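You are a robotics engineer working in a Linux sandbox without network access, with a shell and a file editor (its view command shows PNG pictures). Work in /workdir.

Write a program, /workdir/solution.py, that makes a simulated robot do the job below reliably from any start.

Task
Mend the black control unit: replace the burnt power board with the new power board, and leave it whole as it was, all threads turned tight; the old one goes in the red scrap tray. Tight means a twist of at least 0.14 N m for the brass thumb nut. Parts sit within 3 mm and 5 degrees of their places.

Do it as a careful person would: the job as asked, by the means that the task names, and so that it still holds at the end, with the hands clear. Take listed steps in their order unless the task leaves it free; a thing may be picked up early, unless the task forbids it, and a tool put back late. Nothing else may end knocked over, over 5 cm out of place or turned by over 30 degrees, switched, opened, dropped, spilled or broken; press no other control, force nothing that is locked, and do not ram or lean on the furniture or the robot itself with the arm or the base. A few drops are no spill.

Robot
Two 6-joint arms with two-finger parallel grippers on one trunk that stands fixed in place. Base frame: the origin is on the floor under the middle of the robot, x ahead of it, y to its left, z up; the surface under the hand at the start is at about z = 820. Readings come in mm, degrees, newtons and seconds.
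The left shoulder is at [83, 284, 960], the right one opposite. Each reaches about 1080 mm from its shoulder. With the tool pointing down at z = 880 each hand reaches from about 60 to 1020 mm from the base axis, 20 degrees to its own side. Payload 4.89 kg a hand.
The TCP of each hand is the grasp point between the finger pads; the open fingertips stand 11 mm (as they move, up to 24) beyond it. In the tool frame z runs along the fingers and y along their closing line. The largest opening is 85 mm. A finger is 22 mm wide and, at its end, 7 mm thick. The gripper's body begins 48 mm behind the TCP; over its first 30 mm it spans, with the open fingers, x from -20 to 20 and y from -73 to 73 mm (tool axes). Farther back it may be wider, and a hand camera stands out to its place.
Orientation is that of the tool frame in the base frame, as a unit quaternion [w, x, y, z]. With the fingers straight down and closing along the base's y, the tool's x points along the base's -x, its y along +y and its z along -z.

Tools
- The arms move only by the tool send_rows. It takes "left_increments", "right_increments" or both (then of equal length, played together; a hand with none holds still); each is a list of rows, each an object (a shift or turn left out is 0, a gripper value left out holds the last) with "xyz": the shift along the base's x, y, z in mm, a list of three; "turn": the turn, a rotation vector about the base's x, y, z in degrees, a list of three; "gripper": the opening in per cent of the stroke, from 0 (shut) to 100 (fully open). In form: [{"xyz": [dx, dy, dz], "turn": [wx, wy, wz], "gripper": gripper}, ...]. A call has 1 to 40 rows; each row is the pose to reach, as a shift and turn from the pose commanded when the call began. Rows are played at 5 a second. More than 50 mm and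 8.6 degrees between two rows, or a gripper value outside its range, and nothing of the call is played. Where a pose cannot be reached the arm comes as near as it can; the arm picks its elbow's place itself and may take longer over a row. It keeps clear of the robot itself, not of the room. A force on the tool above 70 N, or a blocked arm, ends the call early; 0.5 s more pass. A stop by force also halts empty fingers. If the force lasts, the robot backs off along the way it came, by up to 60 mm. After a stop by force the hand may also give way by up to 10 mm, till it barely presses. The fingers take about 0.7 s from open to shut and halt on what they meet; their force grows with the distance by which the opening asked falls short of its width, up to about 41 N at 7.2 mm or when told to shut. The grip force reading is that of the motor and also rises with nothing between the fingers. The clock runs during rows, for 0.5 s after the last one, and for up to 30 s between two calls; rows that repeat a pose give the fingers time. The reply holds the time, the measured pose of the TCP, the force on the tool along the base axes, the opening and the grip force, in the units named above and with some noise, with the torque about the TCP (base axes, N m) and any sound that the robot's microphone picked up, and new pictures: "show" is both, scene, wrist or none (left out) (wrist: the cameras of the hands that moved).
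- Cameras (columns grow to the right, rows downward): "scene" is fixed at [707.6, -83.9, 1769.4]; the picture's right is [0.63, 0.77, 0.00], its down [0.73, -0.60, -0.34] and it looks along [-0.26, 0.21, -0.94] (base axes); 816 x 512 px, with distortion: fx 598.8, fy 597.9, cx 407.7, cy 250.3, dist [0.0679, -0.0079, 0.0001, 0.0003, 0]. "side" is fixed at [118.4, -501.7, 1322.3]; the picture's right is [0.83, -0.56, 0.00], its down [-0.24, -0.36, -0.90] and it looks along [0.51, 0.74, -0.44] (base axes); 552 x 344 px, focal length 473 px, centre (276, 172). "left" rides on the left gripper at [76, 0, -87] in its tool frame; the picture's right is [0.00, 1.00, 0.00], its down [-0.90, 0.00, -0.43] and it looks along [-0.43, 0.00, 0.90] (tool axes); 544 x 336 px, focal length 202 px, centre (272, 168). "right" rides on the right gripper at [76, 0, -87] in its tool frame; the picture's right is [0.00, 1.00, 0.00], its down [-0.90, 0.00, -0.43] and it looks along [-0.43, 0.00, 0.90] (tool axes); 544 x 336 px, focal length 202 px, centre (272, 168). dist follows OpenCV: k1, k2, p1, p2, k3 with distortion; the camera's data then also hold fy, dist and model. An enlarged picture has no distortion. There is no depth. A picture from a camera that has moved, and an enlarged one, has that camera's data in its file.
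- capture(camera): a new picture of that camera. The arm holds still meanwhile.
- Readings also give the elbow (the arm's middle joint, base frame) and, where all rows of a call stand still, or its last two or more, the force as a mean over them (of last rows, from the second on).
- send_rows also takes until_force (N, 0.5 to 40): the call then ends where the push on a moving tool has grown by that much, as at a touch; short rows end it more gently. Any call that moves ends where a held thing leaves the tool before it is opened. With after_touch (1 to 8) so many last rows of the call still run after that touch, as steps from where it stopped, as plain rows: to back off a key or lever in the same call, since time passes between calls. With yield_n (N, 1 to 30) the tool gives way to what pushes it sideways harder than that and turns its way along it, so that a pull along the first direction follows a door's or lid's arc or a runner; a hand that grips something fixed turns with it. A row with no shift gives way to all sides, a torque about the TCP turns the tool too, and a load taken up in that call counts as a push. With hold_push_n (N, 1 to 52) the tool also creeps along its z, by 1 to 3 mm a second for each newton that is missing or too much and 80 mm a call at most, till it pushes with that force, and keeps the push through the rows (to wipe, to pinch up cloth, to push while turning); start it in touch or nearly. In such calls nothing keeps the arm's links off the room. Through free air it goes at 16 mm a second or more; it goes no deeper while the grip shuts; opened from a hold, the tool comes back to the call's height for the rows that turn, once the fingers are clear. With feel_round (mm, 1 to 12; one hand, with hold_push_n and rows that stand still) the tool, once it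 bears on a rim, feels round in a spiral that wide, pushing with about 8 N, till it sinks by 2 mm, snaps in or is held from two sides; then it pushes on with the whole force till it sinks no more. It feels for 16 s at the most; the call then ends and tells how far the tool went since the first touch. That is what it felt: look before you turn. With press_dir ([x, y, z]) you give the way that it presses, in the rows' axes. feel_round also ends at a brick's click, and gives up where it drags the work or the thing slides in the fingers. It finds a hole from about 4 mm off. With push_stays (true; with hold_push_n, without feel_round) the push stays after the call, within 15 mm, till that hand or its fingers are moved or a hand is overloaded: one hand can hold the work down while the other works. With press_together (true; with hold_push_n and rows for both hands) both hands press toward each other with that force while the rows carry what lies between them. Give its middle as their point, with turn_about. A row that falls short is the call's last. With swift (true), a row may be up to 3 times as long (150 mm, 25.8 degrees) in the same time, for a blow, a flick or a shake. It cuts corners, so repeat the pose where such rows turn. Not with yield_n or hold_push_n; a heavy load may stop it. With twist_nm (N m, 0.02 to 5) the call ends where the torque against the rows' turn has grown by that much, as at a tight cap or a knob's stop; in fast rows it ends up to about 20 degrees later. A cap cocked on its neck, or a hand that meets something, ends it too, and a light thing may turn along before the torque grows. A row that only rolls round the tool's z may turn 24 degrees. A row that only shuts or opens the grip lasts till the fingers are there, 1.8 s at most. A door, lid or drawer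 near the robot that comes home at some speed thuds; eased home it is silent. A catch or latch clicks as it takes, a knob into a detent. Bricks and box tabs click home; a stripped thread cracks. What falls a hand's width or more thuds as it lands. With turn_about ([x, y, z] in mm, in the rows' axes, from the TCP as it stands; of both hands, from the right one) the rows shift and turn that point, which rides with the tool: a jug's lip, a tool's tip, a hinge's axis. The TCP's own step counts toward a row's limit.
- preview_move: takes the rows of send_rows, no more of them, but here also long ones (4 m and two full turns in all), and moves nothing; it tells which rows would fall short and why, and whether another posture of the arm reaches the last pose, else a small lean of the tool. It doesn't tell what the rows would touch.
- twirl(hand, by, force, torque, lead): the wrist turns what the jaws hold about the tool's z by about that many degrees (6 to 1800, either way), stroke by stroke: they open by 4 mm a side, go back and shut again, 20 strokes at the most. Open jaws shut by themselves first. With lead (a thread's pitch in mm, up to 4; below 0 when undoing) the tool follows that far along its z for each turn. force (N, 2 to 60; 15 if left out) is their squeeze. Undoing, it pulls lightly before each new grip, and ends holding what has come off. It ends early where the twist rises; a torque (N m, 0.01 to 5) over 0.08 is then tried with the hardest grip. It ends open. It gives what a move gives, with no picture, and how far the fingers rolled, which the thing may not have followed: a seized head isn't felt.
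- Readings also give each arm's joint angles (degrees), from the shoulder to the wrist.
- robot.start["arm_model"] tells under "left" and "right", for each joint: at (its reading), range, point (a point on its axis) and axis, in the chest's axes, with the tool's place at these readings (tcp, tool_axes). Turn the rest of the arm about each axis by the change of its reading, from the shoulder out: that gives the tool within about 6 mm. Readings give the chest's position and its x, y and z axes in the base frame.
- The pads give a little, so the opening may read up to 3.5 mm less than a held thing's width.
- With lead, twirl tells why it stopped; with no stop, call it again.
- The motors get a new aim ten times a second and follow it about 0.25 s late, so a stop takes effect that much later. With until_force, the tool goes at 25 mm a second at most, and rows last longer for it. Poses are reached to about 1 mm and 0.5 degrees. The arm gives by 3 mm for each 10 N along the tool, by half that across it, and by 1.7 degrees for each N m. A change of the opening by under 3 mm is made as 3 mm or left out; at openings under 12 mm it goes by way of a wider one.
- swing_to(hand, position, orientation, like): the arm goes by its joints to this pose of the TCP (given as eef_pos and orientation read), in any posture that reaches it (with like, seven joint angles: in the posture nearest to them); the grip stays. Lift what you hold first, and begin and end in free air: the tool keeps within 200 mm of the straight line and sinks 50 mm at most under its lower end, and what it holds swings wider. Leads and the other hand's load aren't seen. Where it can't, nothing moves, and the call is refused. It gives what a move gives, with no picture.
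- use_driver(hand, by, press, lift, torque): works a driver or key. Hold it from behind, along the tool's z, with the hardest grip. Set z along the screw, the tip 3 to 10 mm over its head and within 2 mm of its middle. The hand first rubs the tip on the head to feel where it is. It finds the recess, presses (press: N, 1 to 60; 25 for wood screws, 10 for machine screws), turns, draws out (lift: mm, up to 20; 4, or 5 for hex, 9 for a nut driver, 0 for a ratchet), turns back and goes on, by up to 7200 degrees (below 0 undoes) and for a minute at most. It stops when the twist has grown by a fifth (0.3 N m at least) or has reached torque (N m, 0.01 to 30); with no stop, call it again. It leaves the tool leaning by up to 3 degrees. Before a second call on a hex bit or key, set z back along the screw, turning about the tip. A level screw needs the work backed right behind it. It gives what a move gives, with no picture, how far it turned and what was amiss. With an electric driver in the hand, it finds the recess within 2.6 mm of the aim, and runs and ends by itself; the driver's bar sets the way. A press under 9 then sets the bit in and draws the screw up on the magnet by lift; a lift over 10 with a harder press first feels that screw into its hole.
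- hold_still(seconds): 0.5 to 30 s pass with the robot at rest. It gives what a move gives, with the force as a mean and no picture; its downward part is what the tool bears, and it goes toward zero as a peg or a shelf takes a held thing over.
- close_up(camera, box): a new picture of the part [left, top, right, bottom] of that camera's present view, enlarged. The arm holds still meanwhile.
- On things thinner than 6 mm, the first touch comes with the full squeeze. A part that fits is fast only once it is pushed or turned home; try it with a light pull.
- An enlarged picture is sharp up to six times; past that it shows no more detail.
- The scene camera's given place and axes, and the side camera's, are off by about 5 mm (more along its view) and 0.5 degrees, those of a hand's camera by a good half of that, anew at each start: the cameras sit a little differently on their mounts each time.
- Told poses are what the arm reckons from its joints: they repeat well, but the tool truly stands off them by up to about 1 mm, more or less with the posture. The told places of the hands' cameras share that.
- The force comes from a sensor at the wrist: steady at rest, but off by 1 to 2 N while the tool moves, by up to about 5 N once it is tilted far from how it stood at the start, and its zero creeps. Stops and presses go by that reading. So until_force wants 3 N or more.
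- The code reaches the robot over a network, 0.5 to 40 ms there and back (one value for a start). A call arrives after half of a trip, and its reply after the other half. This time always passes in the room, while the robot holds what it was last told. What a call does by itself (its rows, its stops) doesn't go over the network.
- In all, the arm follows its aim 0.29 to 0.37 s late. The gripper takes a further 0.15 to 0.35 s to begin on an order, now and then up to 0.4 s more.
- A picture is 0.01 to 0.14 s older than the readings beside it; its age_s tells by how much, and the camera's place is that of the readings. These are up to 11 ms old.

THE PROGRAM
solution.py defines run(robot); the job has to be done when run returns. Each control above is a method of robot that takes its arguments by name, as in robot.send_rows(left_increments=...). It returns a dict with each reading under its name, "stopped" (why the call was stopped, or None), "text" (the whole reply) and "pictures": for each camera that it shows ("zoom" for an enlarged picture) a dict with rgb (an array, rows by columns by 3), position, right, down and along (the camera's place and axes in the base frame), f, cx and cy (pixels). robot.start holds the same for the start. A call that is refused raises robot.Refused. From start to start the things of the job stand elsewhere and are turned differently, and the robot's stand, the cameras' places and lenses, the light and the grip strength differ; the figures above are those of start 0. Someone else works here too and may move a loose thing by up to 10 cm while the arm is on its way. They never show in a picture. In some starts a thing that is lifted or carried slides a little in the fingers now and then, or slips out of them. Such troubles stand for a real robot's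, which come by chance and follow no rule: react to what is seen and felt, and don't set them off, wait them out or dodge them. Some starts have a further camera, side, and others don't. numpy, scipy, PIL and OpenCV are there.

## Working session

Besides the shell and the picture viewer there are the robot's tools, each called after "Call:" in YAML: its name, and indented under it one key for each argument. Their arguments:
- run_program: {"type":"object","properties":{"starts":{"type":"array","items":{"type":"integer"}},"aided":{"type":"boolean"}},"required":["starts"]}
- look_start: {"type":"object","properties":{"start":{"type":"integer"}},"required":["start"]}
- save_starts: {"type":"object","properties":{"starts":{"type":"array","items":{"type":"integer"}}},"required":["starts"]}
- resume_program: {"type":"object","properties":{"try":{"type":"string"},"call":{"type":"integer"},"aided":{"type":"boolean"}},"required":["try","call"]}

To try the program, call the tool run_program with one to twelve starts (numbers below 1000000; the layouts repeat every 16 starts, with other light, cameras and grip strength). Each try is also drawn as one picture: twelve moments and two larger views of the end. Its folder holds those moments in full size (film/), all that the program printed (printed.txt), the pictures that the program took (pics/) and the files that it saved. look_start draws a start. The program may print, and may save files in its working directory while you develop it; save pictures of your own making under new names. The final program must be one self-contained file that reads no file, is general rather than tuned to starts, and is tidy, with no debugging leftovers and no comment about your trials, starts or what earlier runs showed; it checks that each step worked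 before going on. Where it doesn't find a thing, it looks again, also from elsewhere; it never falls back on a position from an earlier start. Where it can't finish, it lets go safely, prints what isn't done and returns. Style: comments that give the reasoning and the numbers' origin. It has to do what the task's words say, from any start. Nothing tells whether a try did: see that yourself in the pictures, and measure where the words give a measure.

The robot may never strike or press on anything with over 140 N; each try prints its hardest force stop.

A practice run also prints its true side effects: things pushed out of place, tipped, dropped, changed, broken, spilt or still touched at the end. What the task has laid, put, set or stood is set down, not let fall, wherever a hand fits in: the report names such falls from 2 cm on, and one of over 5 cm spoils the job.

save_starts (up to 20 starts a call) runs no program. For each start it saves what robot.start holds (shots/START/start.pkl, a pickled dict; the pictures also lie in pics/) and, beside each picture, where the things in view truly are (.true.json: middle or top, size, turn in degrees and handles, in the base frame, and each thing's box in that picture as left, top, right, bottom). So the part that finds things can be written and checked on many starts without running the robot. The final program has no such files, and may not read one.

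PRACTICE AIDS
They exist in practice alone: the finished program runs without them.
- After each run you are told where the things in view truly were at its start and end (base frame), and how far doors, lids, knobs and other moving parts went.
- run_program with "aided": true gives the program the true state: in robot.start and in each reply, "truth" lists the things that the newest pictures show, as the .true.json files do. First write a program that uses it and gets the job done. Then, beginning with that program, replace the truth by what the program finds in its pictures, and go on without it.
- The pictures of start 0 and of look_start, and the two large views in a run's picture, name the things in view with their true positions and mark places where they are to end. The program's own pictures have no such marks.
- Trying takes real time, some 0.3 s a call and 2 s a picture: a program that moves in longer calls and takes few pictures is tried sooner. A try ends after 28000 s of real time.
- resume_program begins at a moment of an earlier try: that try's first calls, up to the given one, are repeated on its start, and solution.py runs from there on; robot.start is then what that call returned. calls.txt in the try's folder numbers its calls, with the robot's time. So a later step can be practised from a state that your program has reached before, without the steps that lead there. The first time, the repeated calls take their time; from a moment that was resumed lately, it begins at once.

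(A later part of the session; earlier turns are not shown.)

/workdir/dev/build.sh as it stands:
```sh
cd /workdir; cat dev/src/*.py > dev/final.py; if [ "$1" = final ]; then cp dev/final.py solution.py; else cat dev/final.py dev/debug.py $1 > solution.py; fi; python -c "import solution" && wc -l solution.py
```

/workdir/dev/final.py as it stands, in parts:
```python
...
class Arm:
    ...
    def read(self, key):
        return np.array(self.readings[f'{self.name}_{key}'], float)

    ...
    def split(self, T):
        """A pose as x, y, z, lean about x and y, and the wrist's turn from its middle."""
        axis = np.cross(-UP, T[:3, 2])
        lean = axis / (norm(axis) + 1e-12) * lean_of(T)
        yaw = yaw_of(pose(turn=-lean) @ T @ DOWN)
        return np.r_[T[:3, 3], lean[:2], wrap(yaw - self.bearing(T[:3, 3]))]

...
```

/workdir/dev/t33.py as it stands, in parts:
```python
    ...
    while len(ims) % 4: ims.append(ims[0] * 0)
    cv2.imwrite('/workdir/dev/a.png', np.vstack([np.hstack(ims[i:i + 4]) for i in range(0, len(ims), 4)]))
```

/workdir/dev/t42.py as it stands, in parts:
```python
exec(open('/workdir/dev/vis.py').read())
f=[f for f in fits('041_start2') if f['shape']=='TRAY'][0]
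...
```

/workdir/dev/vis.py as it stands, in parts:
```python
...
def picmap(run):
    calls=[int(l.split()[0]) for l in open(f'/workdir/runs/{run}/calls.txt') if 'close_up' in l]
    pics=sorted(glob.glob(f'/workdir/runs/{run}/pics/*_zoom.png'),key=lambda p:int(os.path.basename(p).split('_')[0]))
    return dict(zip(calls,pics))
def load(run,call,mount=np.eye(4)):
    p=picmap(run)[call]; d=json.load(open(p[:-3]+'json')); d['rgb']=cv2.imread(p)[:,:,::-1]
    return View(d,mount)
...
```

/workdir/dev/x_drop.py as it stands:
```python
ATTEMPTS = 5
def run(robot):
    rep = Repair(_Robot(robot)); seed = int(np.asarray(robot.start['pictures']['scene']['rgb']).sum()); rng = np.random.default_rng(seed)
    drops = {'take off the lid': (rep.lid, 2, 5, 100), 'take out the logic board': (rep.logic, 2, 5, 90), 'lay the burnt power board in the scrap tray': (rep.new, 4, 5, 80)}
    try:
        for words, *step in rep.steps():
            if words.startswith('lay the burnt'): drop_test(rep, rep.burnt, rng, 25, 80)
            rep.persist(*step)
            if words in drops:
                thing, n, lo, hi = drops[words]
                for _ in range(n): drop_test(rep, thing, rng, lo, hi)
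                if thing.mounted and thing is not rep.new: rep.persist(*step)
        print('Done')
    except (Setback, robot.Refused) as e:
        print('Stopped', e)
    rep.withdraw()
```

```bash
cd /workdir/dev; sed -i 's/^ATTEMPTS = 5/ATTEMPTS = 8/' x_drop.py; sh build.sh "dev/state.py dev/x_drop.py"
```

```text
2416 solution.py
```

Call:
run_program:
  starts: [3,4,6,10,12,13]

```text
start 3: the program ran to its end; ended at 995 s after 416 calls; force stops 0; side effects: none; picture: runs/042_start3/film.png
truly, at the start (base frame, mm): control unit case middle [833.0, -84.0, 850.0], turned -65.0 degrees; new power board middle [786.0, 139.0, 831.0], turned -116.0 degrees; control unit lid middle [830.0, -78.0, 870.0], turned -65.0 degrees; brass thumb nut middle [808.0, -31.0, 875.0], turned -65.0 degrees; brass thumb nut middle [852.0, -125.0, 875.0], turned -65.0 degrees; ctl scrap top [900.0, 89.0, 824.0], turned -92.0 degrees
truly, at the end (base frame, mm): control unit case middle [832.0, -89.0, 850.0], turned -65.0 degrees; new power board middle [786.0, 139.0, 831.0], turned -116.0 degrees; control unit lid middle [872.0, -369.0, 829.0], turned -90.0 degrees; blue logic board middle [787.0, -258.0, 827.0], turned -105.0 degrees; brass thumb nut middle [787.0, -456.0, 828.0], turned -30.0 degrees; brass thumb nut middle [763.0, 45.0, 828.0], turned -26.0 degrees; burnt power board middle [947.0, 87.0, 835.0], turned -79.0 degrees; ctl scrap top [914.0, 98.0, 824.0], turned -87.0 degrees
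truly, parts that move: power lock switch turns from -13 (shut) to 13 (open) degrees: -13 at the start, -13 to -13 on the way, -13 at the end; throttle knob turns from 0 (shut) to 230 (open) degrees: 0 at the start, 0 to 0 on the way, 0 at the end
Trying again: ..
Trying again: ..
Trying again: ..
Trying again: ..
Trying again: ..
Trying again: the fingers cannot get at the burnt power board.
Trying again: the fingers cannot get at the burnt power board.
Trying again: something was in the way of the fingers at the burnt power board.
Trying again: the fingers cannot get at the burnt power board.
Trying again: the fingers cannot get at the burnt power board.
Trying again: the fingers cannot get at the burnt power board.
Stopped something was in the way of the fingers at the burnt power board

start 4: the program ran to its end; ended at 1086 s after 453 calls; force stops 0; side effects: none; picture: runs/042_start4/film.png
truly, at the start (base frame, mm): control unit case middle [595.0, -73.0, 850.0], turned -20.0 degrees; new power board middle [421.0, 6.0, 831.0], turned -145.0 degrees; control unit lid middle [589.0, -71.0, 870.0], turned -20.0 degrees; brass thumb nut middle [540.0, -54.0, 875.0], turned -20.0 degrees; brass thumb nut middle [638.0, -89.0, 875.0], turned -20.0 degrees; ctl scrap top [502.0, 99.0, 824.0], turned -45.0 degrees; steel parts dish middle [608.0, 184.0, 841.0], turned -45.0 degrees; red scrap tray middle [502.0, 99.0, 831.0], turned -45.0 degrees; soft paint brush middle [750.0, 255.0, 828.0], turned -37.0 degrees; smoky glass fuse middle [770.0, 79.0, 825.0], turned -59.0 degrees; clear glass fuse middle [751.0, 46.0, 825.0], turned -33.0 degrees; power lock switch middle [830.0, 8.0, 853.0], turned to -13.0 degrees (shut -13.0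, open 13.0); lab beaker middle [898.0, 233.0, 867.0], turned -45.0 degrees; throttle knob middle [865.0, -26.0, 860.0], turned to 0.0 degrees (shut 0.0, open 230.0); wash bowl middle [788.0, 392.0, 854.0], turned -45.0 degrees; test throttle box middle [852.0, -18.0, 834.0], turned -45.0 degrees
truly, at the end (base frame, mm): control unit case middle [594.0, -73.0, 850.0], turned -20.0 degrees; new power board middle [421.0, 6.0, 831.0], turned -145.0 degrees; control unit lid middle [746.0, -138.0, 829.0], turned -15.0 degrees; blue logic board middle [648.0, 58.0, 827.0], turned 45.0 degrees; brass thumb nut middle [622.0, -185.0, 828.0], turned -164.0 degrees; brass thumb nut middle [718.0, -27.0, 828.0], turned -27.0 degrees; burnt power board middle [487.0, 48.0, 853.0], turned 0.0 degrees; ctl scrap top [502.0, 99.0, 824.0], turned -45.0 degrees
truly, parts that move: power lock switch turns from -13 (shut) to 13 (open) degrees: -13 at the start, -13 to -13 on the way, -13 at the end; throttle knob turns from 0 (shut) to 230 (open) degrees: 0 at the start, 0 to 0 on the way, 0 at the end
Trying again: the lid is not in the fingers.
Trying again: ..
Trying again: ..
Trying again: the logic board did not come down on its place.
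Trying again: ..
Trying again: ..
Trying again: ..
Trying again: something was in the way of the fingers at the burnt power board.
Trying again: something was in the way of the fingers at the burnt power board.
Trying again: something was in the way of the fingers at the burnt power board.
Trying again: something was in the way of the fingers at the burnt power board.
Trying again: something was in the way of the fingers at the burnt power board.
Trying again: something was in the way of the fingers at the burnt power board.
Stopped something was in the way of the fingers at the burnt power board

start 6: the program ran to its end; ended at 1069 s after 436 calls; force stops 0; side effects: none; picture: runs/042_start6/film.png
truly, at the start (base frame, mm): control unit case middle [667.0, -107.0, 850.0], turned -60.0 degrees; new power board middle [437.0, -26.0, 831.0], turned 98.0 degrees; control unit lid middle [663.0, -102.0, 870.0], turned -60.0 degrees; brass thumb nut middle [637.0, -57.0, 875.0], turned -60.0 degrees; brass thumb nut middle [690.0, -147.0, 875.0], turned -60.0 degrees; ctl scrap top [509.0, 76.0, 824.0], turned -52.0 degrees; steel parts dish middle [608.0, 184.0, 841.0], turned -45.0 degrees; red scrap tray middle [509.0, 76.0, 831.0], turned -52.0 degrees; soft paint brush middle [750.0, 255.0, 828.0], turned -37.0 degrees; clear glass fuse middle [751.0, 46.0, 825.0], turned -33.0 degrees; smoky glass fuse middle [770.0, 79.0, 825.0], turned -59.0 degrees; power lock switch middle [830.0, 8.0, 853.0], turned to -13.0 degrees (shut -13.0, open 13.0); wash bowl middle [788.0, 392.0, 854.0], turned -45.0 degrees; lab beaker middle [898.0, 233.0, 867.0], turned -45.0 degrees; throttle knob middle [865.0, -26.0, 860.0], turned to 0.0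 degrees (shut 0.0, open 230.0); test throttle box middle [852.0, -18.0, 834.0], turned -45.0 degrees
truly, at the end (base frame, mm): control unit case middle [666.0, -109.0, 850.0], turned -59.0 degrees; new power board middle [437.0, -26.0, 831.0], turned 98.0 degrees; control unit lid middle [754.0, -248.0, 829.0], turned -60.0 degrees; blue logic board middle [766.0, -54.0, 827.0], turned -45.0 degrees; brass thumb nut middle [628.0, 36.0, 828.0], turned 48.0 degrees; brass thumb nut middle [629.0, -228.0, 828.0], turned -159.0 degrees; burnt power board middle [495.0, 90.0, 835.0], turned -51.0 degrees; ctl scrap top [501.0, 85.0, 824.0], turned -55.0 degrees
truly, parts that move: power lock switch turns from -13 (shut) to 13 (open) degrees: -13 at the start, -13 to -13 on the way, -13 at the end; throttle knob turns from 0 (shut) to 230 (open) degrees: 0 at the start, 0 to 0 on the way, 0 at the end
Trying again: ..
Trying again: ..
Trying again: ..
Trying again: ..
Trying again: ..
Trying again: something was in the way of the fingers at the burnt power board.
Trying again: something was in the way of the fingers at the burnt power board.
Trying again: something was in the way of the fingers at the burnt power board.
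Trying again: something was in the way of the fingers at the burnt power board.
Trying again: something was in the way of the fingers at the burnt power board.
Trying again: something was in the way of the fingers at the burnt power board.
Stopped the burnt power board is not in the fingers

start 10: the program ran to its end; ended at 1847 s after 844 calls; force stops 0; side effects: none; picture: runs/042_start10/film.png
truly, at the start (base frame, mm): control unit case middle [594.0, -71.0, 850.0], turned -16.0 degrees; new power board middle [446.0, -11.0, 831.0], turned 151.0 degrees; control unit lid middle [587.0, -70.0, 870.0], turned -16.0 degrees; brass thumb nut middle [537.0, -55.0, 875.0], turned -16.0 degrees; brass thumb nut middle [637.0, -84.0, 875.0], turned -16.0 degrees; ctl scrap top [502.0, 99.0, 824.0], turned -45.0 degrees; steel parts dish middle [608.0, 184.0, 841.0], turned -45.0 degrees; red scrap tray middle [502.0, 99.0, 831.0], turned -45.0 degrees; soft paint brush middle [750.0, 255.0, 828.0], turned -37.0 degrees; wash bowl middle [788.0, 392.0, 854.0], turned -45.0 degrees; smoky glass fuse middle [770.0, 79.0, 825.0], turned -59.0 degrees; clear glass fuse middle [751.0, 46.0, 825.0], turned -33.0 degrees
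truly, at the end (base frame, mm): control unit case middle [591.0, -71.0, 850.0], turned -18.0 degrees; new power board middle [586.0, -68.0, 835.0], turned -19.0 degrees; control unit lid middle [585.0, -69.0, 870.0], turned -19.0 degrees; brass thumb nut middle [536.0, -53.0, 875.0], turned -84.0 degrees; brass thumb nut middle [634.0, -85.0, 875.0], turned -49.0 degrees; burnt power board middle [503.0, 99.0, 835.0], turned -27.0 degrees; ctl scrap top [502.0, 99.0, 824.0], turned -45.0 degrees
truly, parts that move: power lock switch turns from -13 (shut) to 13 (open) degrees: -13 at the start, -13 to -13 on the way, -13 at the end; throttle knob turns from 0 (shut) to 230 (open) degrees: 0 at the start, 0 to 0 on the way, 0 at the end
Trying again: ..
Trying again: ..
Trying again: ..
Trying again: ..
Trying again: ..
Trying again: ..
Trying again: the new power board is not in the fingers.
Trying again: ..
Trying again: ..
Trying again: ..
Trying again: the first thumb nut is not in the fingers.
Done

start 12: the program ran to its end; ended at 1224 s after 538 calls; force stops 0; side effects: none; picture: runs/042_start12/film.png
truly, at the start (base frame, mm): control unit case middle [905.0, -175.0, 850.0], turned -63.0 degrees; new power board middle [960.0, -21.0, 831.0], turned 6.0 degrees; control unit lid middle [902.0, -169.0, 870.0], turned -63.0 degrees; brass thumb nut middle [878.0, -123.0, 875.0], turned -63.0 degrees; brass thumb nut middle [926.0, -215.0, 875.0], turned -63.0 degrees; ctl scrap top [897.0, 141.0, 824.0], turned 81.0 degrees; red scrap tray middle [897.0, 141.0, 831.0], turned 81.0 degrees
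truly, at the end (base frame, mm): control unit case middle [888.0, -176.0, 850.0], turned -90.0 degrees; new power board middle [898.0, -171.0, 844.0], turned -78.0 degrees; control unit lid middle [889.0, -566.0, 829.0], turned -90.0 degrees; blue logic board middle [888.0, -434.0, 827.0], turned -179.0 degrees; brass thumb nut middle [859.0, -45.0, 828.0], turned -41.0 degrees; brass thumb nut middle [820.0, -292.0, 828.0], turned -143.0 degrees; burnt power board middle [899.0, 141.0, 835.0], turned -117.0 degrees; ctl scrap top [896.0, 141.0, 824.0], turned 81.0 degrees
truly, parts that move: throttle knob turns from 0 (shut) to 230 (open) degrees: 0 at the start, 0 to 0 on the way, 0 at the end; power lock switch turns from -13 (shut) to 13 (open) degrees: -13 at the start, -13 to -13 on the way, -13 at the end
Trying again: ..
Trying again: ..
Trying again: ..
Trying again: the logic board is not in the fingers.
Trying again: ..
Trying again: ..
Trying again: ..
Trying again: the fingers cannot get at the new power board.
Trying again: the fingers cannot get at the new power board.
Trying again: the fingers cannot get at the new power board.
Trying again: the fingers cannot get at the new power board.
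Trying again: the fingers cannot get at the new power board.
Trying again: the fingers cannot get at the new power board.
Stopped the fingers cannot get at the new power board

start 13: the program ran to its end; ended at 1591 s after 750 calls; force stops 0; side effects: none; picture: runs/042_start13/film.png
truly, at the start (base frame, mm): control unit case middle [745.0, 46.0, 850.0], turned -39.0 degrees; new power board middle [666.0, -29.0, 831.0], turned -20.0 degrees; control unit lid middle [740.0, 50.0, 870.0], turned -39.0 degrees; brass thumb nut middle [700.0, 82.0, 875.0], turned -39.0 degrees; brass thumb nut middle [781.0, 17.0, 875.0], turned -39.0 degrees; ctl scrap top [542.0, 112.0, 824.0], turned -15.0 degrees; steel parts dish middle [679.0, 255.0, 841.0], turned -45.0 degrees; soft paint brush middle [820.0, 326.0, 828.0], turned -37.0 degrees; wash bowl middle [859.0, 463.0, 854.0], turned -45.0 degrees; red scrap tray middle [542.0, 112.0, 831.0], turned -15.0 degrees
truly, at the end (base frame, mm): control unit case middle [750.0, 45.0, 850.0], turned -36.0 degrees; new power board middle [745.0, 49.0, 835.0], turned -36.0 degrees; control unit lid middle [745.0, 47.0, 870.0], turned -36.0 degrees; brass thumb nut middle [702.0, 79.0, 875.0], turned -26.0 degrees; brass thumb nut middle [786.0, 18.0, 875.0], turned -86.0 degrees; burnt power board middle [542.0, 112.0, 835.0], turned -33.0 degrees; ctl scrap top [542.0, 112.0, 824.0], turned -15.0 degrees
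truly, parts that move: power lock switch turns from -13 (shut) to 13 (open) degrees: -13 at the start, -13 to -13 on the way, -13 at the end; throttle knob turns from 0 (shut) to 230 (open) degrees: 0 at the start, 0 to 0 on the way, 0 at the end
Trying again: ..
Trying again: ..
Trying again: ..
Trying again: ..
Trying again: ..
Trying again: something was in the way of the fingers at the burnt power board.
Trying again: something was in the way of the fingers at the burnt power board.
Trying again: something was in the way of the fingers at the burnt power board.
Trying again: something was in the way of the fingers at the burnt power board.
Trying again: something was in the way of the fingers at the burnt power board.
Trying again: ..
Trying again: ..
Trying again: ..
Trying again: ..
Done
```

```bash
cd /workdir/dev; for s in 3 4 6 13; do echo == $s; awk '/DROP.*burnt/{p=1} /RECOVERED.*burnt/{p=0} p' ../runs/042_start$s/log.txt | grep -E "DROP|STATE|locate |way_out|body|neighbours|stopped" | sed 's/  */ /g; s/g.locate.check_neighbours//; s/ d \[.*//; s/stopped in.*//; s/lay_flat.shift.//' | cut -c1-150 | head -12; done; echo == 12;  awk '/DROP.*new/{p=1} p' ../runs/042_start12/log.txt | grep -E "DROP|STATE|locate |way_out|body" | sed 's/  */ /g' | cut -c1-150 | head -6
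```

```text
== 3
DROP 351 burnt power board [-115.08 106.79 -14.81]
STATE 352 dropped burnt power board
 body [354, 356, 358] q 4352 [938.96 79.85 842.78 -78.86 178.61 0.09] tilt 174
 body [354, 356, 358, 360, 362, 364] q 4381 [ 938.42 82.35 841.58 -79.67 -176.93 -0.05] tilt 177
 fit 360  TRAY q 0.03 [908.27 88.69 820.19 91.98 0. -0.01]
 locate burnt power board [ 938.42 82.35 841.58 -79.67 -176.93 -0.05] tilt 177 sits False
 body [366, 368, 370] q 4424 [938.87 82.03 842.09 100.28 177.33 0.04] tilt 177
 fit 366  TRAY q 0.06 [907.13 89.42 819.87 93.66 0. -0. ]
 locate burnt power board [938.87 82.03 842.09 100.28 177.33 0.04] tilt 177 sits False
 body [372, 374, 376] q 4447 [941.97 82.6 840.86 -80.1 176.44 -0.1 ] tilt 176
 fit 372  TRAY q 0.02 [907.29 89.35 819.89 93.64 0. -0. ]
 locate burnt power board [941.97 82.6 840.86 -80.1 176.44 -0.1 ] tilt 176 sits False
== 4
DROP 363 burnt power board [-136.75 80.72 18.71]
STATE 364 dropped burnt power board
 body [366, 368, 370] q 958 [601.29 146.01 858.79 147.67 112.17 -10.41] tilt 112
 body [366, 368, 370, 372, 374, 376] q 1732 [ 626.38 157.33 851.01 -42.67 -172.32 -1.27] tilt 163
 fit 372  TRAY q 0.33 [501.02 98.62 819.81 134.94 0. -0. ]
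 fit 372  LOGIC q 0.87 [ 647.48 57.3 819.97 -134.87 -0.03 -0. ]
 locate burnt power board [ 626.38 157.33 851.01 -42.67 -172.32 -1.27] tilt 163 sits False
 way_out burnt power board right w 58 lean 35 skew 0 cost 4.8 goal [ 716.15 -293.69] tilt 70 lean 60
379 t830.8 r feel n10 [655.9 128. 875.1 26.5 21.9 -72.5] e [ 4.5 -5.7 10.6] 0.54 F [-1. 0.6 3.3] Mz -0.06 w 70.1 
 body [384, 386, 388] q 3193 [ 629.75 162.75 853.38 -50.4 -172.41 -1.28] tilt 162
 fit 384  TRAY q 0.16 [501.93 99.56 819.9 134.99 0. -0. ]
 fit 384  LOGIC q 0.89 [ 647.45 57.45 820.2 -134.83 -0.02 0.01]
== 6
DROP 343 burnt power board [-258.12 24.03 23.96]
STATE 344 dropped burnt power board
 body [346, 348, 350] q 1785 [ 631.72 163.59 853.15 -29.1 -155.03 -3.4 ] tilt 153
 body [346, 348, 350, 352, 354, 356] q 2462 [ 637.52 175.57 852.45 -31.31 -167.43 -2.12] tilt 162
 locate burnt power board [ 637.52 175.57 852.45 -31.31 -167.43 -2.12] tilt 162 sits False
 way_out burnt power board right w 58 lean 37 skew 0 cost 6.4 goal [ 515.85 -143.69] tilt 70 lean 60
359 t795.8 r feel n10 [675. 148. 880.9 25.1 26.7 -58.2] e [ 8.2 -8.9 15.7] 0.3 F [ 1.1 -0.4 1.9] Mz 0.0 w 69.2 
 body [364, 366, 368] q 3494 [ 640.28 177.99 854.54 -45. -165.94 -2.44] tilt 160
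 locate burnt power board [ 640.28 177.99 853.29 -45. -165.94 -2.44] tilt 160 sits False
 way_out burnt power board right w 58 lean 41 skew 0 cost 4.1 goal [ 509.18 -140.93] tilt 70 lean 55
371 t836.2 r feel n10 [651.4 163.4 872. 34.2 22.6 -72.5] e [ 7.2 -9.7 13.9] 0.38 F [-0.2 -0.5 0. ] Mz -0.09 w 69.2 
 body [376, 378, 380] q 3533 [ 640.19 177.66 853.81 -34.37 -171.13 -1.59] tilt 161
== 13
DROP 321 burnt power board [-199.01 -7.51 16.28]
STATE 322 dropped burnt power board
 body [324, 326, 328] q 560 [600.37 192.1 822.31 -28.69 5.75 -0.02] tilt 6
 fit 324  TRAY q 0.58 [543.02 113.94 819.93 -15.17 -0.01 -0. ]
 locate burnt power board [600.77 193.01 820. -28.31 0. 0. ] tilt 0 sits False
== 12
DROP 494 new power board [ 7.16 -13.34 -2.01]
STATE 495 dropped new power board
 body [497, 499, 501] q 2044 [ 896.19 -171.13 850.92 101.78 133.7 0.77] tilt 134
 locate new power board [ 896.19 -171.13 850.92 101.78 133.7 0.77] tilt 134 sits False
 body [503, 505, 507] q 2121 [ 894.61 -172.33 853.09 -78.26 -140.97 1.14] tilt 141
 locate new power board [ 894.61 -172.33 853.09 -78.26 -140.97 1.14] tilt 141 sits False
```

```bash
cd /workdir/dev; cat > pc.py <<'E'
exec(open('/workdir/dev/vis.py').read())
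ims=[]
for a in sys.argv[1:]:
    run,cs=a.split(':'); m=picmap(run)
    for c in cs.split(','):
        im=cv2.resize(cv2.imread(m[int(c)]),(400,247)); cv2.putText(im,run[9:]+':'+c,(3,18),0,.6,(255,255,255),2); ims.append(im)
while len(ims)%4: ims.append(ims[0]*0)
cv2.imwrite('/workdir/dev/a.png',np.vstack([np.hstack(ims[i:i+4]) for i in range(0,len(ims),4)]))
E
python pc.py 042_start3:354,360,362,364 042_start4:366,368,372,374 042_start6:346,348,352,354 042_start12:497,499,501 042_start13:324; awk '/RECOVERED.*burnt/{p=1} /DROP.*new/{p=0} p' ../runs/042_start13/log.txt | grep -E "SETBACK|locate |way_out|body|confirm|stopped" | sed 's/  */ /g; s/ d \[.*//; s/stopped in.*//' | cut -c1-150 | head -14
```

```text
 fit 330 scrap.find.confirm TRAY q 1.00 [542.34 111.95 820.01 -15.02 -0. -0. ]
 fit 332 fetch.find.confirm BURNT q 0.90 [600.97 192.55 819.71 -28.29 0.02 0.02]
 fit 332 fetch.find.confirm BURNT q 0.59 [601.04 192.56 819.44 151.84 -0.04 -0.04]
334 t700.0 r grasp.straddle.feel n15 [600.8 192.7 879.4 0.2 -0.2 -67.4] e [-0.2 0.2 9.9] 0.26 F [ 0.3 -0.3 0.7] Mz -0.02 w 30.9 
SETBACK 334 something was in the way of the fingers at the burnt power board
 fit 338 scrap.find.confirm TRAY q 0.94 [542.26 112. 820.01 -15.1 -0. -0. ]
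 fit 340 fetch.find.confirm BURNT q 0.89 [601.2 192.58 819.68 -28.28 0.01 0.02]
 fit 340 fetch.find.confirm BURNT q 0.58 [601.28 192.58 819.42 151.85 -0.03 -0.04]
342 t711.2 r grasp.straddle.feel n15 [600.6 192.6 879.3 -0.1 -0.2 -67.4] e [-0.6 0. 9.8] 0.23 F [-0.1 -1. 1. ] Mz 0.0 w 30.0 
SETBACK 342 something was in the way of the fingers at the burnt power board
 fit 346 scrap.find.confirm TRAY q 0.97 [542.38 111.92 819.92 -15.01 -0. 0. ]
 fit 348 fetch.find.confirm BURNT q 0.92 [601.37 192.54 819.77 -28.29 0.02 0.02]
 fit 348 fetch.find.confirm BURNT q 0.59 [601.42 192.56 819.56 151.81 -0.03 -0.04]
350 t722.2 r grasp.straddle.feel n15 [602.1 192.6 879.6 -0.1 0.1 -67.4] e [ 0.7 0.1 10.1] 0.17 F [-0.2 -0.5 0.3] Mz -0.02 w 30.4 
```

View /workdir/dev/a.png

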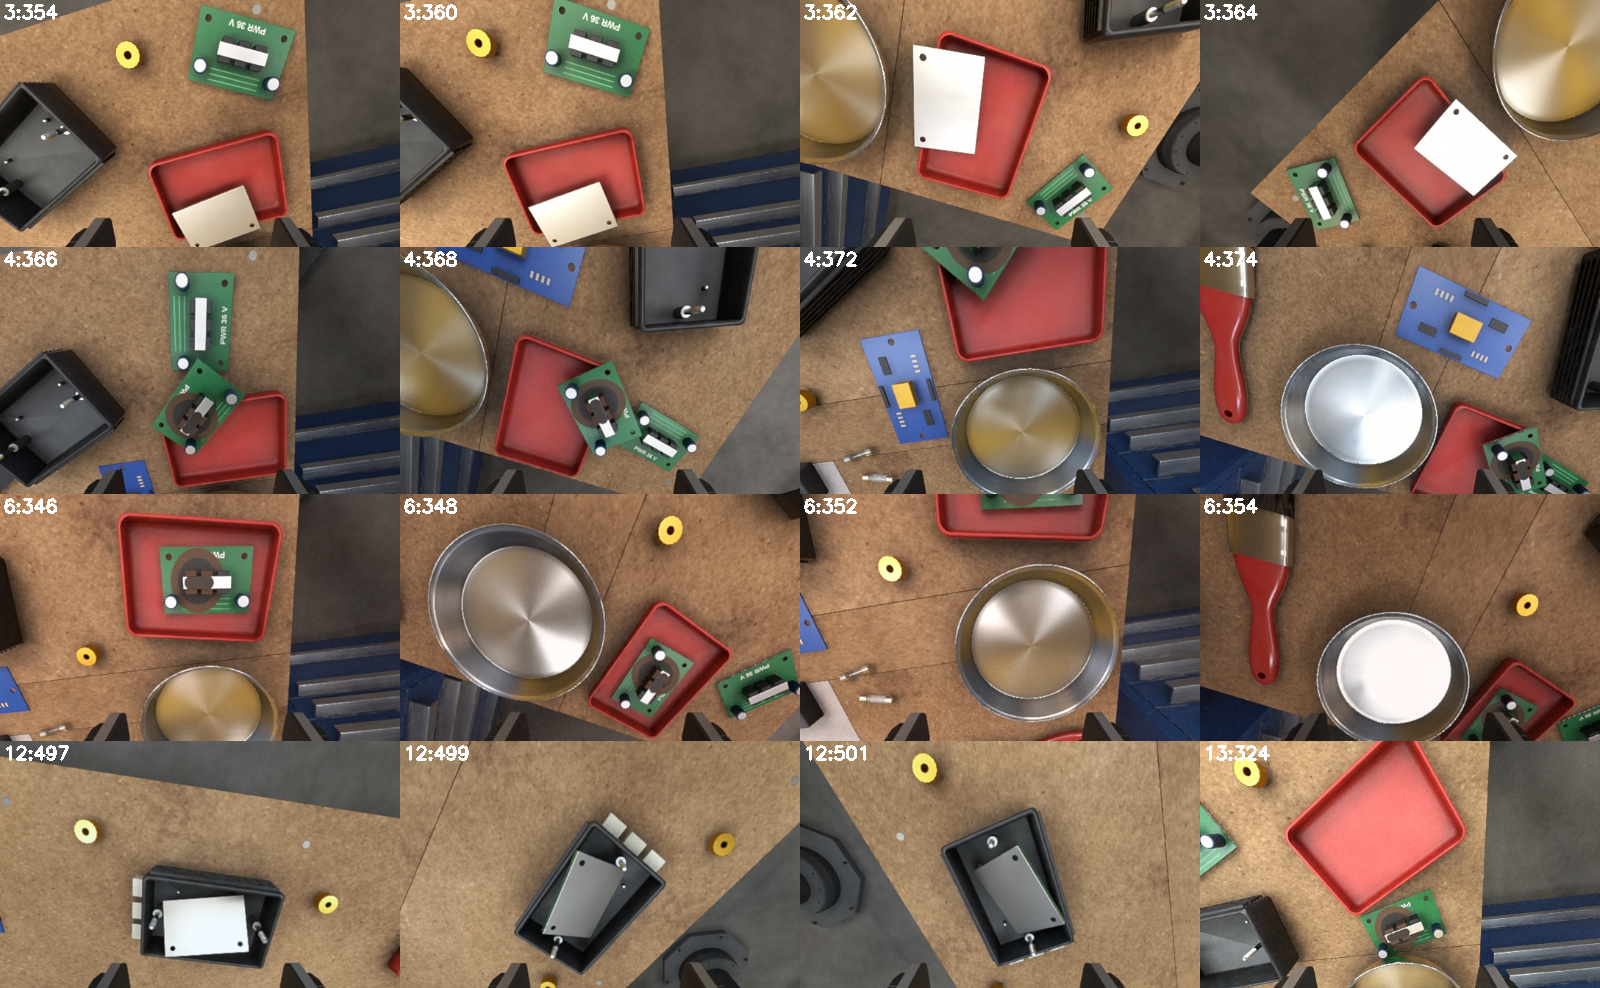

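```bash
cd /workdir/dev; cat > t43.py <<'E'
exec(open('/workdir/dev/vis.py').read())
import zlib
ims=[]
for a in sys.argv[1:]:
    st=pickle.load(open(f'/workdir/runs/{a}/states.pkl','rb')); ks=sorted(st)
    for c in (ks[0],ks[-1]):
        s=pickle.loads(zlib.decompress(st[c])); n=421
        b=np.unpackbits(s['bare'])[:n*n].reshape(n,n); sp=np.unpackbits(s['specks'])[:n*n].reshape(n,n)
        im=np.dstack([b*200,b*200,np.maximum(b*200,sp*255)]).astype(np.uint8)[::-1][20:-30,60:-40].copy(); cv2.putText(im,f'{a[9:]}:{c}',(3,18),0,.6,(0,255,255),2); ims.append(im)
while len(ims)%4: ims.append(ims[0]*0)
cv2.imwrite('/workdir/dev/a.png',np.vstack([np.hstack(ims[i:i+4]) for i in range(0,len(ims),4)]))
E
python t43.py 042_start{3,4,6,10,12,13}
```

```text
(no output)
```

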